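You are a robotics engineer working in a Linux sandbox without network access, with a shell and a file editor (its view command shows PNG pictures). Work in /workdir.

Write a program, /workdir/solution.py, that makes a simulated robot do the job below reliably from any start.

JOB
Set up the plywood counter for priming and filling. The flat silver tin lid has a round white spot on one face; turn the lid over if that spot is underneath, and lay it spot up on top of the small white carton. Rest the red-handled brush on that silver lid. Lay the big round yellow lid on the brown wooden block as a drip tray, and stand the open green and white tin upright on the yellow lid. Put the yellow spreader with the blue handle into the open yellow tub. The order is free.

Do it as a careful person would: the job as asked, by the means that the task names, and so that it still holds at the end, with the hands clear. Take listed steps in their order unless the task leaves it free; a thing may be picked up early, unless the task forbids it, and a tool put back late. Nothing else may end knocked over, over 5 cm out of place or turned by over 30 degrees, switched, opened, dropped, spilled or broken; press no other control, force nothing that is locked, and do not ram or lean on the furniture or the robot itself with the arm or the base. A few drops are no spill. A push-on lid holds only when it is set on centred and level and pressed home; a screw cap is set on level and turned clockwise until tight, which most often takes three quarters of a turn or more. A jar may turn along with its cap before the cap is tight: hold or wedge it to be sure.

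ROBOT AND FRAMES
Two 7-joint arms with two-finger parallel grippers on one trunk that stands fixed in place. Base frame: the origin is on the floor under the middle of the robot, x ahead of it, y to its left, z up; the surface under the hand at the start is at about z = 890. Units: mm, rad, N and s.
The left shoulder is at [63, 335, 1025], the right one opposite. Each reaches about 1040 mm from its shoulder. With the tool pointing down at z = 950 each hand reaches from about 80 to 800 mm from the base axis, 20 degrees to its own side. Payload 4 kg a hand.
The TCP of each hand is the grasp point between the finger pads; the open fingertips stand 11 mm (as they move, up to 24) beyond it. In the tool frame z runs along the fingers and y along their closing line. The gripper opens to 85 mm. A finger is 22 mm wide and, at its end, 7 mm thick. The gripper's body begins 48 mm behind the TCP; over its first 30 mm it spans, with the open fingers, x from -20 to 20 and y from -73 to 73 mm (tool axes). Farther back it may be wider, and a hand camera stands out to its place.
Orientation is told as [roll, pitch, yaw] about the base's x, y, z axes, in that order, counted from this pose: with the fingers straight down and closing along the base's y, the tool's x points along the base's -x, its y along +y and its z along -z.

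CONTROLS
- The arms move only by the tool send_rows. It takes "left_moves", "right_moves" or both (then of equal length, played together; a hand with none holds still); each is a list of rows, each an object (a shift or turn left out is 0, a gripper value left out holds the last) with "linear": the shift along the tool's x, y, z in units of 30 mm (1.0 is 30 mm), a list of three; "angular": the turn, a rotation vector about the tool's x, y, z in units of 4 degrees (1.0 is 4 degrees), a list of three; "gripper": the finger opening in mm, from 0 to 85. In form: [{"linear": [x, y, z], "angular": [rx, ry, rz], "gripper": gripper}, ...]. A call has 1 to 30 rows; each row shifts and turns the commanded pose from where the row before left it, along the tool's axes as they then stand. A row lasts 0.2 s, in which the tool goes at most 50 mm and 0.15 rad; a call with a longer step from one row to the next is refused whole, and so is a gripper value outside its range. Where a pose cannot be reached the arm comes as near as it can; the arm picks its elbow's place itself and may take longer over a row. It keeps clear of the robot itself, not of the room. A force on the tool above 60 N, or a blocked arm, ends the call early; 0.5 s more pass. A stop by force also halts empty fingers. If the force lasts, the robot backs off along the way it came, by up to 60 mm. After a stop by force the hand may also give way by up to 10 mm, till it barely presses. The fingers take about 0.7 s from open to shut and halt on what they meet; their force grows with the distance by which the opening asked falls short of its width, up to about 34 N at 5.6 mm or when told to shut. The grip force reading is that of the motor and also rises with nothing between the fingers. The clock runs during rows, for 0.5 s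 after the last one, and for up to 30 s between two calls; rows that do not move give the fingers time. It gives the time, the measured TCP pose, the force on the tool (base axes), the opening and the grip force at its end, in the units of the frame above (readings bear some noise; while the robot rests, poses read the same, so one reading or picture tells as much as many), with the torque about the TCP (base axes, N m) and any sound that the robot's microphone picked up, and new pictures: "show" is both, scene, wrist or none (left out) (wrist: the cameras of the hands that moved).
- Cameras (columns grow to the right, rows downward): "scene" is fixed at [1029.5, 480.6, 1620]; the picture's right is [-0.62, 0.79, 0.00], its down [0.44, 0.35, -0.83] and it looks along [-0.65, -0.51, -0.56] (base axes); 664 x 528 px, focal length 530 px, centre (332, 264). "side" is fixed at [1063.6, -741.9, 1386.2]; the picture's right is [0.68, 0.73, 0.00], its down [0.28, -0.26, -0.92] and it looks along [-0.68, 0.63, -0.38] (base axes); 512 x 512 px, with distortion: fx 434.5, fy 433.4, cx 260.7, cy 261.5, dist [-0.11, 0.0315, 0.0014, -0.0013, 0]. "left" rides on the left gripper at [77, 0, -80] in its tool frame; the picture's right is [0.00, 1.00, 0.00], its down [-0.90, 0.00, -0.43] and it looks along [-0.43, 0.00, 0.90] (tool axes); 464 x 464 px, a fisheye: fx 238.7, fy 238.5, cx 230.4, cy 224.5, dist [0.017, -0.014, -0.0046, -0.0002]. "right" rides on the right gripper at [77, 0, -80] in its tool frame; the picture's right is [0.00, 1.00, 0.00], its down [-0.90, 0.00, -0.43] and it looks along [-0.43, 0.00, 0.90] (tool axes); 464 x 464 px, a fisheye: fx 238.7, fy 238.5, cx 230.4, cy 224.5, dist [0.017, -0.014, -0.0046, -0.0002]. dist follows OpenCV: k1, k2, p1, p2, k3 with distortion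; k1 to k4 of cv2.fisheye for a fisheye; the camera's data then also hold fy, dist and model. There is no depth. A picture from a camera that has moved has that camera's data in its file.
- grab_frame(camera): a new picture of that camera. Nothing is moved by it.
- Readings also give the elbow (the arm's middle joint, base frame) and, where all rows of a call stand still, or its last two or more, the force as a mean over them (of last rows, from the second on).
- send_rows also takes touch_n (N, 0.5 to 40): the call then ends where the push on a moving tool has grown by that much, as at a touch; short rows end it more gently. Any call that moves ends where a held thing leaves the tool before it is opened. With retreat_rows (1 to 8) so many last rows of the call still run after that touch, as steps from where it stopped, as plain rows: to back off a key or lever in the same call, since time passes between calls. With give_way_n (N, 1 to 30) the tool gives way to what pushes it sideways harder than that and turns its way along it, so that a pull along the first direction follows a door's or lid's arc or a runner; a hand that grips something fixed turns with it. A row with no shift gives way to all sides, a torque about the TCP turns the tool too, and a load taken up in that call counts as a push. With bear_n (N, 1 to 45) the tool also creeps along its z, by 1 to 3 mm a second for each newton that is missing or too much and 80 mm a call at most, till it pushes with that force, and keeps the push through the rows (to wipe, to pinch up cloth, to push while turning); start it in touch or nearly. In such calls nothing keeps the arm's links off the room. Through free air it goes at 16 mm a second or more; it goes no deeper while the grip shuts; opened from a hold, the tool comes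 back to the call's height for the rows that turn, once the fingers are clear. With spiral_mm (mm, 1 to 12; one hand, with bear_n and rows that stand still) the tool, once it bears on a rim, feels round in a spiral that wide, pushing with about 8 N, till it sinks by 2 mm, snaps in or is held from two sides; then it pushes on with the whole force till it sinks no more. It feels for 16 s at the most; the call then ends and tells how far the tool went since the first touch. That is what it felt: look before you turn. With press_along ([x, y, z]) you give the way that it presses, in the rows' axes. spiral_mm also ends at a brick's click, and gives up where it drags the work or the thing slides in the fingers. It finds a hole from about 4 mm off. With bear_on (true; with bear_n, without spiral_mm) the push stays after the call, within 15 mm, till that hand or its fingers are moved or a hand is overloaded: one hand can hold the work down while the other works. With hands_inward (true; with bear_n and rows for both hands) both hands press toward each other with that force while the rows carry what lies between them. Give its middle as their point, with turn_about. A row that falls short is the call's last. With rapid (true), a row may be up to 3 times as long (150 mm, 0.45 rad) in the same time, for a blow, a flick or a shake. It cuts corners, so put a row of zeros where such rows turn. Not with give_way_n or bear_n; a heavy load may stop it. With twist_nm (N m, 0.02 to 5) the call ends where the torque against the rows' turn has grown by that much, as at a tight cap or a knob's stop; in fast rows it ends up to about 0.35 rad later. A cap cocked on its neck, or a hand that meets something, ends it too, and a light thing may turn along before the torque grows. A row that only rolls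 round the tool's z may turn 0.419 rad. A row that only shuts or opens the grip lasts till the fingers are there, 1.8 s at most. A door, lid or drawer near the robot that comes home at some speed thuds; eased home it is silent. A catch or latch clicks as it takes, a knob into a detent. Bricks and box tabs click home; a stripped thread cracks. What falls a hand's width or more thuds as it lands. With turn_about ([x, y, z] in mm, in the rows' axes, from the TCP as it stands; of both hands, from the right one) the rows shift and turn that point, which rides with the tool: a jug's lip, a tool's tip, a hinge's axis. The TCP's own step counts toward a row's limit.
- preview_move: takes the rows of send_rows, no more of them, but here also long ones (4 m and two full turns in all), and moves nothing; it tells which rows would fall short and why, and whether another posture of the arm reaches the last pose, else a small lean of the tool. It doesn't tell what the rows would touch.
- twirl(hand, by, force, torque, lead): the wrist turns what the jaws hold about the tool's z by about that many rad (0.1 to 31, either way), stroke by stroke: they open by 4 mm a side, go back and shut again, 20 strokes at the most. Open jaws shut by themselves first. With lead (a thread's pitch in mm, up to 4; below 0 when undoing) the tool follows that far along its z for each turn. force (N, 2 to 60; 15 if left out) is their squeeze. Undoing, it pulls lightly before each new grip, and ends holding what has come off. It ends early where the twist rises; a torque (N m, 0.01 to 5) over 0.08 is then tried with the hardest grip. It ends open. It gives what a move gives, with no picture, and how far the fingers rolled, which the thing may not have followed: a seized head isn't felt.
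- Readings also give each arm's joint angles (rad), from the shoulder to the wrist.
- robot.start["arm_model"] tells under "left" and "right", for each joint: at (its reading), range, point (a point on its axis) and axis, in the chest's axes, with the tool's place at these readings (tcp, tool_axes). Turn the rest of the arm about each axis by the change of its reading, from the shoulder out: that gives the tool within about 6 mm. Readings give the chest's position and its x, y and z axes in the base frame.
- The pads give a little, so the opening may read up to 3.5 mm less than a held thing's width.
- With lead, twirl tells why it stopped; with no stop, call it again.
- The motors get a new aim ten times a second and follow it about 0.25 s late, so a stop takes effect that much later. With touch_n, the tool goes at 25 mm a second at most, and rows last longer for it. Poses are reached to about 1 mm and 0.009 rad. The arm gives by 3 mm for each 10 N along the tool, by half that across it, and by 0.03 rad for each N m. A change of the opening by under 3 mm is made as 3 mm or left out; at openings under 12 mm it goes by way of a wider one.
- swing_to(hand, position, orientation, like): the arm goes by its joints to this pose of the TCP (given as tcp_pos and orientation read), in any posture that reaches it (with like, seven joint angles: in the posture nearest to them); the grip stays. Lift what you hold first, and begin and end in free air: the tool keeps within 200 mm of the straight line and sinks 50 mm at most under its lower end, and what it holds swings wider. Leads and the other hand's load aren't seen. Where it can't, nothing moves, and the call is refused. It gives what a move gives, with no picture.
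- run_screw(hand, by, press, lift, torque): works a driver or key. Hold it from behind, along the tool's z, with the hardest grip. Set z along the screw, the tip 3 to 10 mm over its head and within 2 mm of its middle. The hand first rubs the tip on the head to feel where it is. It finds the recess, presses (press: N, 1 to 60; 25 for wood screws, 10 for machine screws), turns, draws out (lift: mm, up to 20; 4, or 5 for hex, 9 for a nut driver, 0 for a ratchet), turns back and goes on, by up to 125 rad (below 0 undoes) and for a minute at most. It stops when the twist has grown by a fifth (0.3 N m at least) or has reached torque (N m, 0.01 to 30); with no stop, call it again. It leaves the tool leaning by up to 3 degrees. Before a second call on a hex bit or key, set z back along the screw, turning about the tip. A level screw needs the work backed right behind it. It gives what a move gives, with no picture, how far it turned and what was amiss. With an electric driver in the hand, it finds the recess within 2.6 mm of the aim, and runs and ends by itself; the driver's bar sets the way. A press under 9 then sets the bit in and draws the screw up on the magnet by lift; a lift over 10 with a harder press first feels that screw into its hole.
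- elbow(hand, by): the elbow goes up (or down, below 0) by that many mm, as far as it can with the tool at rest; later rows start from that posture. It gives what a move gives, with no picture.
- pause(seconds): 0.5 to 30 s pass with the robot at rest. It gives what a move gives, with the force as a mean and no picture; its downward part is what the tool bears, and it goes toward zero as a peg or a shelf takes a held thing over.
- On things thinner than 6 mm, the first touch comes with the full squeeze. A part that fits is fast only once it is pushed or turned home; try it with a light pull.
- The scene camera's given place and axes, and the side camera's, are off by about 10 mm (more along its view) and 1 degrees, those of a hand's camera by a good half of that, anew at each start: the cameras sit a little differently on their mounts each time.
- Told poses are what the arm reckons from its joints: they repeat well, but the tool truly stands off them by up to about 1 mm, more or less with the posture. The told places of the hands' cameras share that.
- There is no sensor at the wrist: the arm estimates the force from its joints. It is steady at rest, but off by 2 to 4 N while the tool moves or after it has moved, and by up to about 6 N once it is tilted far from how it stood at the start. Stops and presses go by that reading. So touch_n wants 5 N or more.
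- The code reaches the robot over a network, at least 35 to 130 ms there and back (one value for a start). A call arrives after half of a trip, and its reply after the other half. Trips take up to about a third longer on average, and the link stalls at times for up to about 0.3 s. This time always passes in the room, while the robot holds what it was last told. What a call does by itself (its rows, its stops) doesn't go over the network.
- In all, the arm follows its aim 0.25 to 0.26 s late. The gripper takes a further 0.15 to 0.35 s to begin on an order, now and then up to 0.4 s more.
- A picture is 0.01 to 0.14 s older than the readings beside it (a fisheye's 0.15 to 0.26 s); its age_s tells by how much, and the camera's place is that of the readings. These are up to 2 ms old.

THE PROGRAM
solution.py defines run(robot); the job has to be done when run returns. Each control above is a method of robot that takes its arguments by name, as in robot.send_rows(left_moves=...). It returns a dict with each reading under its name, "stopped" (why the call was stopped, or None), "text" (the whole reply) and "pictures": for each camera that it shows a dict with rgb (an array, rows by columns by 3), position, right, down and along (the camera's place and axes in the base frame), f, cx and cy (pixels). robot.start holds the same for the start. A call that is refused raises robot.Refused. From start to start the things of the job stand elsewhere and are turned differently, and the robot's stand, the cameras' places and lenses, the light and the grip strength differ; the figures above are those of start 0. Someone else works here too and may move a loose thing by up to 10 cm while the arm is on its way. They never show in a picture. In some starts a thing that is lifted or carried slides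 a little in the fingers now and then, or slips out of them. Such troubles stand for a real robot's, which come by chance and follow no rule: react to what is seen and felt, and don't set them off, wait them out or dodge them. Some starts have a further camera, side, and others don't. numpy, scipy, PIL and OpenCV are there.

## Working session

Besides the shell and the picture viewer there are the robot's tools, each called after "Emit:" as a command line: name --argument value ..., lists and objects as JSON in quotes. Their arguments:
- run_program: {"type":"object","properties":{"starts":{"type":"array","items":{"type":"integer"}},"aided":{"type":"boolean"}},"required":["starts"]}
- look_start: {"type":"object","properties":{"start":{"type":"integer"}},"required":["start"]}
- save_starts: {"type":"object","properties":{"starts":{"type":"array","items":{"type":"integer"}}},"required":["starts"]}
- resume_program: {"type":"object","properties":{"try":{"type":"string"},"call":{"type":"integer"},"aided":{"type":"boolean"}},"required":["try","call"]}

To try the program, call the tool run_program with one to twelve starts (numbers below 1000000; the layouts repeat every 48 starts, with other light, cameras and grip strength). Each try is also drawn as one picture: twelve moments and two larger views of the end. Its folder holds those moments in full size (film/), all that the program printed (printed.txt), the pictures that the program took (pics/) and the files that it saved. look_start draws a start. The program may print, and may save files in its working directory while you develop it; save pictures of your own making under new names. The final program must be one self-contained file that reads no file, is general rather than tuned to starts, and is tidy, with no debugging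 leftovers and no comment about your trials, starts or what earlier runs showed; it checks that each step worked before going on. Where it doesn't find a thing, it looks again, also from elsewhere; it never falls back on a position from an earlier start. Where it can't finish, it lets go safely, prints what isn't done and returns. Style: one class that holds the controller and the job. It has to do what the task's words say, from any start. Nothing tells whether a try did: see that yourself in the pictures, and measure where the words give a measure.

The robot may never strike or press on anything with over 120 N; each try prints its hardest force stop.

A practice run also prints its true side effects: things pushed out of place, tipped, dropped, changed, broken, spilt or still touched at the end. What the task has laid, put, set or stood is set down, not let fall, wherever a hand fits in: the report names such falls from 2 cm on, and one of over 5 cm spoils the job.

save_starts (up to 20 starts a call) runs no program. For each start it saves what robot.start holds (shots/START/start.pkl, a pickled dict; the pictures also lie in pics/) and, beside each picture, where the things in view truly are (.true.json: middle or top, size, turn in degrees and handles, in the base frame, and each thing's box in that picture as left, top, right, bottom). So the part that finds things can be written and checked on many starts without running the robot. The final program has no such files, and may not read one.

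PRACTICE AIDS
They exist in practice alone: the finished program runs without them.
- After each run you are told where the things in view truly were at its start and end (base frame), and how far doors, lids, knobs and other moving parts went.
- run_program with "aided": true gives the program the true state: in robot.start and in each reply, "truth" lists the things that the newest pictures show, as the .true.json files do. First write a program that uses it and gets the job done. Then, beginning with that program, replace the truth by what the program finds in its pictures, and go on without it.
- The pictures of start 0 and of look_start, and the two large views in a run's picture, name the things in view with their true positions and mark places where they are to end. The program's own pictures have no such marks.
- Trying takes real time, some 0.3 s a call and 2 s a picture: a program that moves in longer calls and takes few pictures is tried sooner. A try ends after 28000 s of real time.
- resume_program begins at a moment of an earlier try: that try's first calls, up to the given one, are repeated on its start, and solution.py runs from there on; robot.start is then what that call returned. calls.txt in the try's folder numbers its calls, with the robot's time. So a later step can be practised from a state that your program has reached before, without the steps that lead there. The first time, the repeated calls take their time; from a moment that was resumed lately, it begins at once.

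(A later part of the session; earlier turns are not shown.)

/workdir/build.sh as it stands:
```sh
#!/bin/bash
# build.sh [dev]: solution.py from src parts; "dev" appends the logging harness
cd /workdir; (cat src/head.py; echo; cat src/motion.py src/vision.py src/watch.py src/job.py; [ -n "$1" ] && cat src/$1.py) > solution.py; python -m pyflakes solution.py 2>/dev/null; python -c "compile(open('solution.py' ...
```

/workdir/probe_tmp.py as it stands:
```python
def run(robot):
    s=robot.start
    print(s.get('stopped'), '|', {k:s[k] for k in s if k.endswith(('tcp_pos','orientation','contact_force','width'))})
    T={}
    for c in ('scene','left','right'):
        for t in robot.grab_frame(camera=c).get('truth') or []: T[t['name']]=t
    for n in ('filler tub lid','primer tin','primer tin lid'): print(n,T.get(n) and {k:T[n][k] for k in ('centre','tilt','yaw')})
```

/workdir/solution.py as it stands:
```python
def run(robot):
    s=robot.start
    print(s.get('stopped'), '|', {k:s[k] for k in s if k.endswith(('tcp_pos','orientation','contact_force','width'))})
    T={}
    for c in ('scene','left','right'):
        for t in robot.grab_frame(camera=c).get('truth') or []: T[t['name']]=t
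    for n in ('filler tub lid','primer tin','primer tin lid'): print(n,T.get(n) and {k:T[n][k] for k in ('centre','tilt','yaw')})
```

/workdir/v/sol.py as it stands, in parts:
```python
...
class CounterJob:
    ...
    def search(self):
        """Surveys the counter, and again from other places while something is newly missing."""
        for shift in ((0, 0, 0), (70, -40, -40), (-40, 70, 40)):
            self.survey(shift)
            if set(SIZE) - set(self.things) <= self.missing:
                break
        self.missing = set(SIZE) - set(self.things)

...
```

```bash
cd /workdir && ./build.sh && md5sum solution.py && ls runs/054_start605/pics | sed -n 1,400p | tail -80 | tr '\n' ' '; ls runs/059_start605 runs/059_start605/pics; cat mont.py | head -30
```

```text
1598 solution.py
be216c02d9eb98fc761a870e9c8c4595  solution.py
336_left.json 336_left.png 337_side.json 337_side.png 343_scene.json 343_scene.png 344_right.json 344_right.png 345_left.json 345_left.png 346_side.json 346_side.png 360_scene.json 360_scene.png 361_right.json 361_right.png 362_left.json 362_left.png 363_side.json 363_side.png 394_scene.json 394_scene.png 395_right.json 395_right.png 396_left.json 396_left.png 397_side.json 397_side.png 404_scene.json 404_scene.png 405_right.json 405_right.png 406_left.json 406_left.png 407_side.json 407_side.png 415_scene.json 415_scene.png 416_right.json 416_right.png 417_left.json 417_left.png 418_side.json 418_side.png 429_scene.json 429_scene.png 430_right.json 430_right.png 431_left.json 431_left.png 432_side.json 432_side.png 438_scene.json 438_scene.png 439_right.json 439_right.png 440_left.json 440_left.png 441_side.json 441_side.png 444_right.json 444_right.png 448_right.json 448_right.png 451_right.json 451_right.png 455_right.json 455_right.png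 457_left.json 457_left.png 461_left.json 461_left.png 465_left.json 465_left.png 469_left.json 469_left.png 471_scene.json 471_scene.png 472_side.json 472_side.png runs/059_start605:
calls.txt
film
film.png
pics
printed.txt
solution.py

runs/059_start605/pics:
333_scene.json
333_scene.png
334_left.json
334_left.png
335_right.json
335_right.png
import sys, cv2
from tools_common import *
def mont(ss,name):
    rows=[]
    for s in ss:
        d,T=load(s)
        ims=[]
        for c in ['scene','side','left','right']:
            im=d['pictures'][c]['rgb'][...,::-1].copy()
            h=464; im=cv2.resize(im,(int(im.shape[1]*h/im.shape[0]),h),interpolation=cv2.INTER_AREA)
            cv2.putText(im,f'{s} {c}',(5,15),0,0.5,(0,255,0),1)
            ims.append(im)
        r=np.hstack(ims); rows.append(r)
    w=max(r.shape[1] for r in rows)
    cv2.imwrite(name,np.vstack([np.pad(r,((0,0),(0,w-r.shape[1]),(0,0))) for r in rows]))
mont([int(a) for a in sys.argv[2:]],sys.argv[1])
```

```bash
cd /workdir && ls runs/054_start605/pics | grep png | tr '\n' ' ' | fold -w 200 | sed -n 10,20p; python3 - <<'E'
import cv2,numpy as np,glob
p='runs/054_start605/pics/'
fs=sorted(glob.glob(p+'*.png'))
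import re
sel=[f for f in fs if 283<=int(re.search(r'/(\d+)_',f[len(p)-1:]).group(1))<=304]
print(sel)
E
```

```text
right.png 440_left.png 441_side.png 444_right.png 448_right.png 451_right.png 455_right.png 457_left.png 461_left.png 465_left.png 469_left.png 471_scene.png 472_side.png ['runs/054_start605/pics/284_left.png', 'runs/054_start605/pics/287_left.png', 'runs/054_start605/pics/290_left.png', 'runs/054_start605/pics/295_left.png', 'runs/054_start605/pics/297_right.png', 'runs/054_start605/pics/301_right.png', 'runs/054_start605/pics/304_right.png']
```

```bash
cd /workdir && ls runs/054_start605/pics | grep png | awk -F_ '$1>=310 && $1<=347' | tr '\n' ' '; python3 - <<'E'
import cv2,numpy as np,glob,re,os
p='runs/054_start605/pics/'
fs=[f for f in sorted(glob.glob(p+'*.png')) if 320<=int(os.path.basename(f)[:3])<=337]
ims=[]
for f in fs:
    im=cv2.imread(f); im=cv2.resize(im,(int(im.shape[1]*464/im.shape[0]),464)); im=np.pad(im,((0,0),(0,590-im.shape[1]),(0,0)))
    cv2.putText(im,os.path.basename(f),(5,15),0,0.5,(0,255,0),1); ims.append(im)
ims=[im for im,f in zip(ims,fs) if 'left' not in f]
while len(ims)%3: ims.append(ims[0]*0)
cv2.imwrite('v/stop605.png',np.vstack([np.hstack(ims[i:i+3]) for i in range(0,len(ims),3)]))
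E
```

```text
311_scene.png 312_side.png 318_scene.png 319_right.png 320_left.png 321_side.png 327_scene.png 328_right.png 329_left.png 330_side.png 334_scene.png 335_right.png 336_left.png 337_side.png 343_scene.png 344_right.png 345_left.png 346_side.png 
```

View /workdir/v/stop605.png

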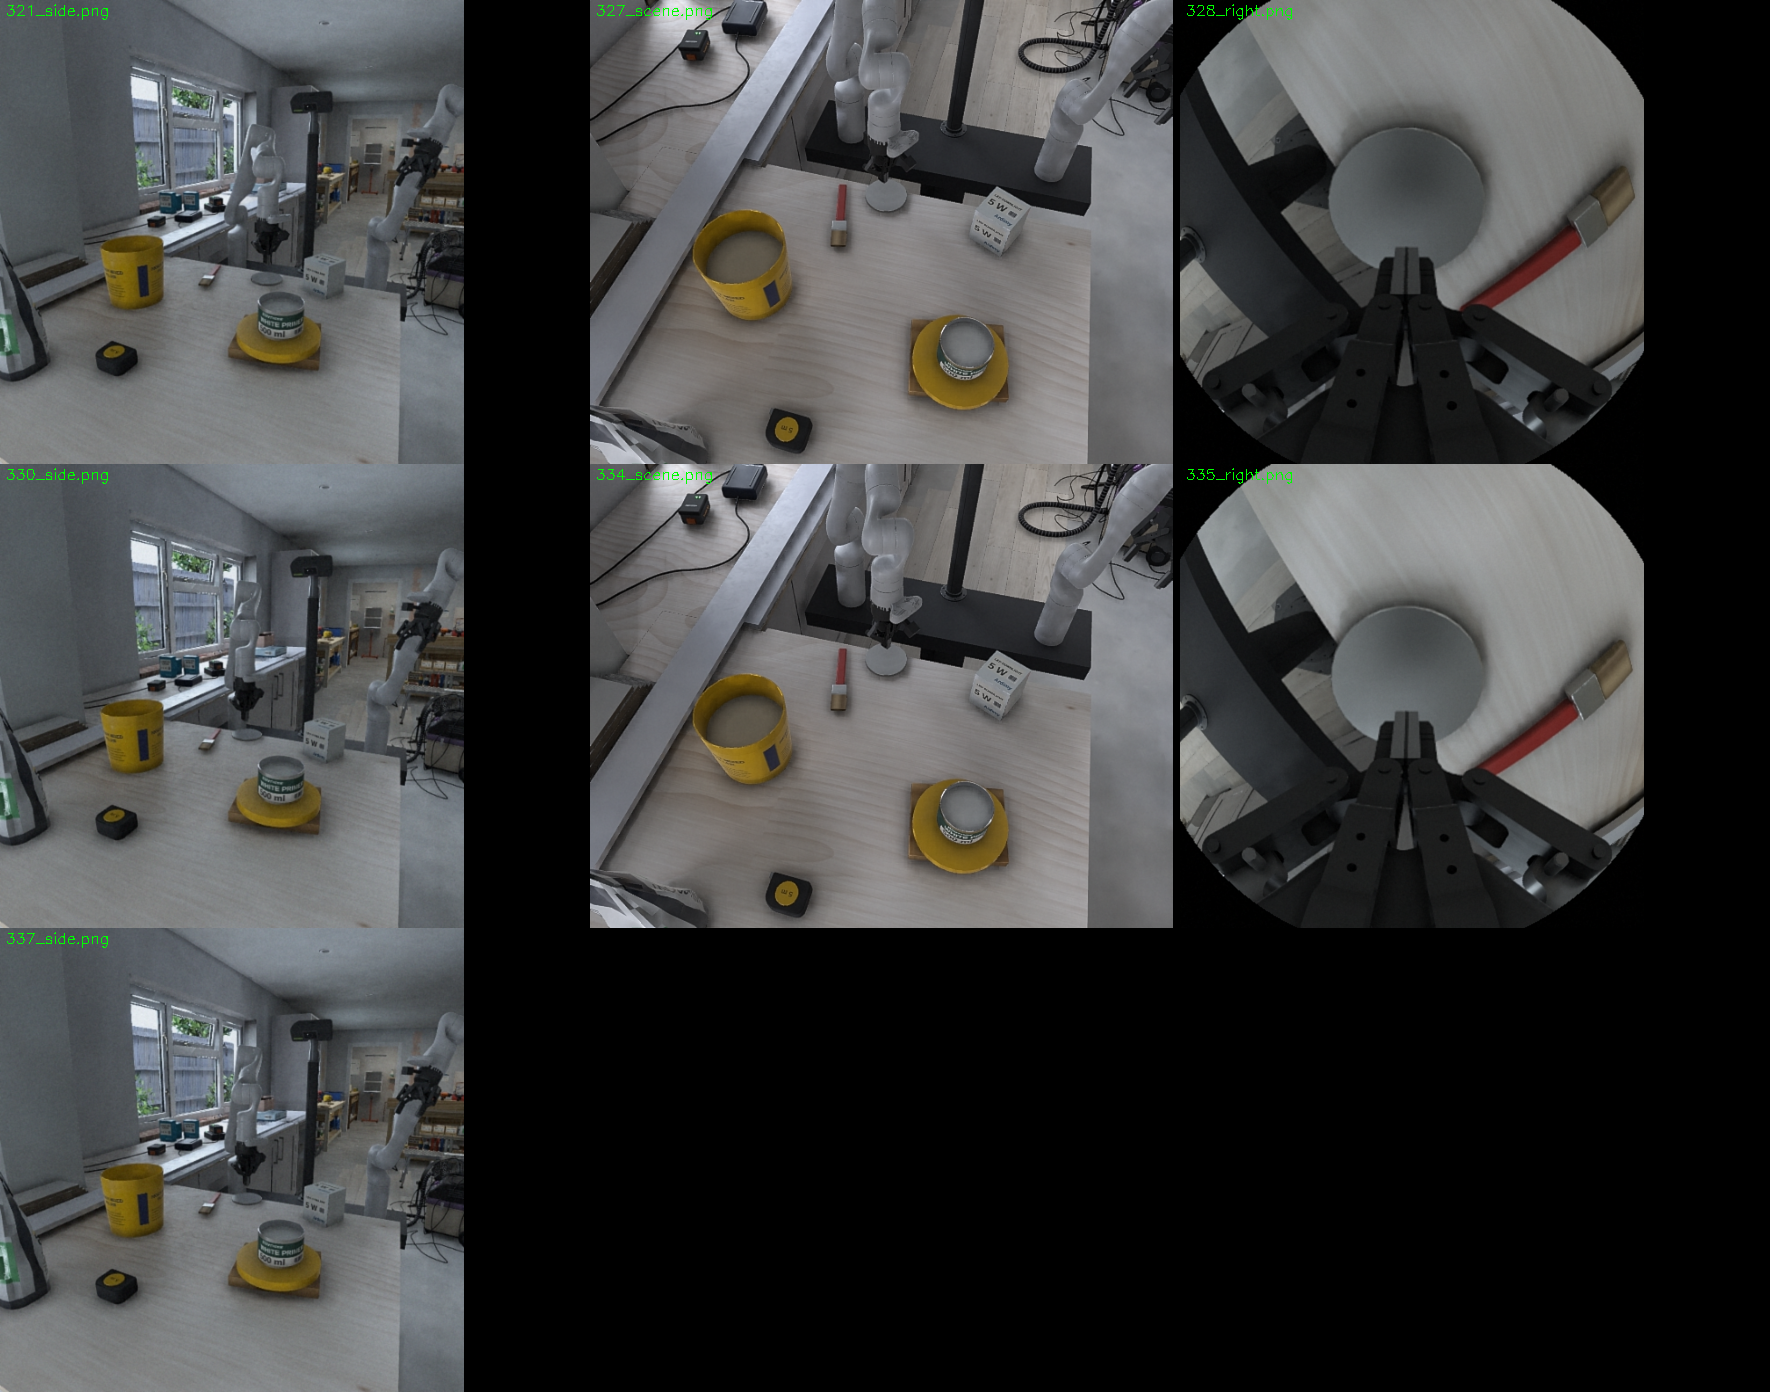

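```bash
cd /workdir && cat > solution.py <<'E'
def run(robot):
    s=robot.start
    print(s.get('stopped'), '|', {k:s[k] for k in s if k.startswith('right_')})
    print(s['arm_model']['right']['range'] if 'arm_model' in s else None)
    print(s.get('text'))
E
```

```text
(no output)
```

Emit:
resume_program --try "054_start605" --call 290

```text
start 605: the program ran to its end; ended at 423 s after 0 calls; force stops 1, the hardest at 60 N; side effects: none; picture: runs/061_start605/film.png
truly, at the start (base frame, mm): primer tin lid middle [590.0, 121.0, 894.0], turned 65.0 degrees; downlight box middle [469.0, 178.0, 945.0], turned 65.0 degrees; filler tub lid middle [510.0, -50.0, 906.0], turned -90.0 degrees; oak worktop offcut middle [821.0, 141.0, 903.0], turned -79.0 degrees; primer tin middle [593.0, 363.0, 925.0], turned 94.0 degrees; plastic spreader middle [718.0, -75.0, 898.0], turned 127.0 degrees; yellow filler tub middle [766.0, -341.0, 979.0], turned 60.0 degrees; paint brush middle [510.0, -217.0, 896.0], turned 14.0 degrees
truly, at the end (base frame, mm): primer tin lid middle [418.0, -119.0, 894.0], turned 100.0 degrees; downlight box middle [469.0, 178.0, 945.0], turned 65.0 degrees; filler tub lid middle [831.0, 145.0, 933.0], turned -86.0 degrees; oak worktop offcut middle [821.0, 141.0, 903.0], turned -79.0 degrees; primer tin middle [825.0, 147.0, 973.0], turned 114.0 degrees; yellow filler tub middle [766.0, -341.0, 979.0], turned 60.0 degrees; paint brush middle [510.0, -217.0, 896.0], turned 14.0 degrees; peninsula top drawer middle [616.0, -25.0, 788.0], slid to 0.0 (shut 0.0, open 410.0); peninsula middle drawer middle [606.0, -25.0, 539.0], slid to 0.0 (shut 0.0, open 410.0)
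truly, parts that move: peninsula top drawer slides from 0 (shut) to 410 (open) mm: 0 at the start, 0 to 0 on the way, 0 at the end; peninsula middle drawer slides from 0 (shut) to 410 (open) mm: 0 at the start, 0 to 0 on the way, 0 at the end
stopped in row 12 (right hand): the force on the tool passed its limit at 60 N (the readings are from after the stop); the commanded pose is now the measured one | {'right_tcp_pos': [415.4, -126.9, 922.8], 'right_orientation': [0.0, 0.002, -2.096], 'right_contact_force': [0.6, -1.1, 1.7], 'right_moment': [0.16, 0.19, 0.1], 'right_width': 0.0, 'right_finger_force': 24.4, 'right_joint angles': [0.833, 0.387, 0.429, 1.833, -0.195, 0.96, 0.728], 'right_elbow': [172.9, -214.0, 1413.0]}
[[-3.05433, 3.05433], [-2.19911, 2.19911], [-3.05433, 3.05433], [0.03491, 2.53073], [-3.05433, 3.05433], [-2.04204, 2.04204], [-3.05433, 3.05433]]
t: 422.8
left_tcp_pos: [330.3, 399.6, 1239.4]
left_orientation: [-0.002, 0.527, 2.269]
left_contact_force: [-0.4, 0.6, -1.0]
left_moment: [0.0, -0.14, -0.18]
left_width: 85.2
left_finger_force: 0.0
left_joint angles: [0.883, -0.513, 0.906, 1.515, -0.005, 1.613, 0.897]
left_elbow: [-61.9, 491.2, 1393.8]
right_tcp_pos: [415.4, -126.9, 922.8]
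right_orientation: [0.0, 0.002, -2.096]
right_contact_force: [0.6, -1.1, 1.7]
right_moment: [0.16, 0.19, 0.1]
right_width: 0.0
right_finger_force: 24.4
right_joint angles: [0.833, 0.387, 0.429, 1.833, -0.195, 0.96, 0.728]
right_elbow: [172.9, -214.0, 1413.0]
right joints allow a turn about the tool's z of: [4.712, -3.665]
chest position: [0.1, 0.0, 1024.9]
chest axes: [[1.0, 0.0, 0.0], [0.0, 1.0, 0.0], [0.0, 0.0, 1.0]]
stops so far: 1, the hardest at 60 N
stopped in row 12 (right hand): the force on the tool passed its limit at 60 N (the readings are from after the stop); the commanded pose is now the measured one
```

Emit:
resume_program --try "054_start605" --call 289

```text
start 605: the program ran to its end; ended at 420 s after 0 calls; force stops 0; side effects: primer tin/cap is still touched; picture: runs/062_start605/film.png
truly, at the start (base frame, mm): primer tin lid middle [590.0, 121.0, 894.0], turned 65.0 degrees; downlight box middle [469.0, 178.0, 945.0], turned 65.0 degrees; filler tub lid middle [510.0, -50.0, 906.0], turned -90.0 degrees; oak worktop offcut middle [821.0, 141.0, 903.0], turned -79.0 degrees; primer tin middle [593.0, 363.0, 925.0], turned 94.0 degrees; plastic spreader middle [718.0, -75.0, 898.0], turned 127.0 degrees; yellow filler tub middle [766.0, -341.0, 979.0], turned 60.0 degrees; paint brush middle [510.0, -217.0, 896.0], turned 14.0 degrees
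truly, at the end (base frame, mm): 
truly, parts that move: peninsula top drawer slides from 0 (shut) to 410 (open) mm: 0 at the start, 0 to 0 on the way, 0 at the end; peninsula middle drawer slides from 0 (shut) to 410 (open) mm: 0 at the start, 0 to 0 on the way, 0 at the end
stopped in row 6 (right hand): the force on the tool changed by as much as was asked; the commanded pose now lies on the row's line, as far along as the tool got | {'right_tcp_pos': [460.1, -25.3, 922.8], 'right_orientation': [0.0, 0.0, -2.096], 'right_contact_force': [0.7, -0.3, 2.1], 'right_moment': [0.09, 0.15, 0.21], 'right_width': 0.0, 'right_finger_force': 21.1, 'right_joint angles': [0.909, 0.585, 0.424, 1.506, -0.257, 1.108, 0.614], 'right_elbow': [208.9, -149.0, 1374.0]}
[[-3.05433, 3.05433], [-2.19911, 2.19911], [-3.05433, 3.05433], [0.03491, 2.53073], [-3.05433, 3.05433], [-2.04204, 2.04204], [-3.05433, 3.05433]]
t: 419.7
left_tcp_pos: [330.3, 399.6, 1239.5]
left_orientation: [-0.002, 0.527, 2.269]
left_contact_force: [0.4, 0.1, -0.3]
left_moment: [0.06, 0.18, -0.2]
left_width: 85.2
left_finger_force: 0.0
left_joint angles: [0.883, -0.513, 0.906, 1.515, -0.005, 1.613, 0.897]
left_elbow: [-61.9, 491.2, 1393.8]
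right_tcp_pos: [460.1, -25.3, 922.8]
right_orientation: [0.0, 0.0, -2.096]
right_contact_force: [0.7, -0.3, 2.1]
right_moment: [0.09, 0.15, 0.21]
right_width: 0.0
right_finger_force: 21.1
right_joint angles: [0.909, 0.585, 0.424, 1.506, -0.257, 1.108, 0.614]
right_elbow: [208.9, -149.0, 1374.0]
right joints allow a turn about the tool's z of: [4.363, -3.491]
chest position: [0.1, 0.0, 1024.9]
chest axes: [[1.0, 0.0, 0.0], [0.0, 1.0, 0.0], [0.0, 0.0, 1.0]]
stopped in row 6 (right hand): the force on the tool changed by as much as was asked; the commanded pose now lies on the row's line, as far along as the tool got
```

```bash
cd /workdir && ./build.sh && md5sum solution.py
```

```text
1598 solution.py
be216c02d9eb98fc761a870e9c8c4595  solution.py
```

```bash
cd /workdir && rm -f probe_tmp.py && cmp solution.py final_v7.py && echo identical && python3 -m pyflakes solution.py; python3 -c "import solution; print(solution.run)"; grep -nE "^(import|from|class|def) " solution.py; grep -nE "open\(|imwrite|pickle|truth|\.save|np\.load|trial|earlier run" solution.py; grep -n "print(" solution.py
```

```text
identical
<function run at 0x7f9bad8965c0>
10:from types import SimpleNamespace
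12:import cv2
13:import numpy as np
14:from scipy import ndimage
15:from scipy.sparse.csgraph import dijkstra
16:from scipy.spatial.transform import Rotation
86:class CounterJob:
1597:def run(robot):
1464:                print(f"The {name} was missed or has slipped while it was lifted.")
1498:                print(f"The {load.name} has slipped while it was carried.")
1593:                print(f"Not done: the {name} is not in its place at the {base}."
python3.13: No module named pyflakes
```

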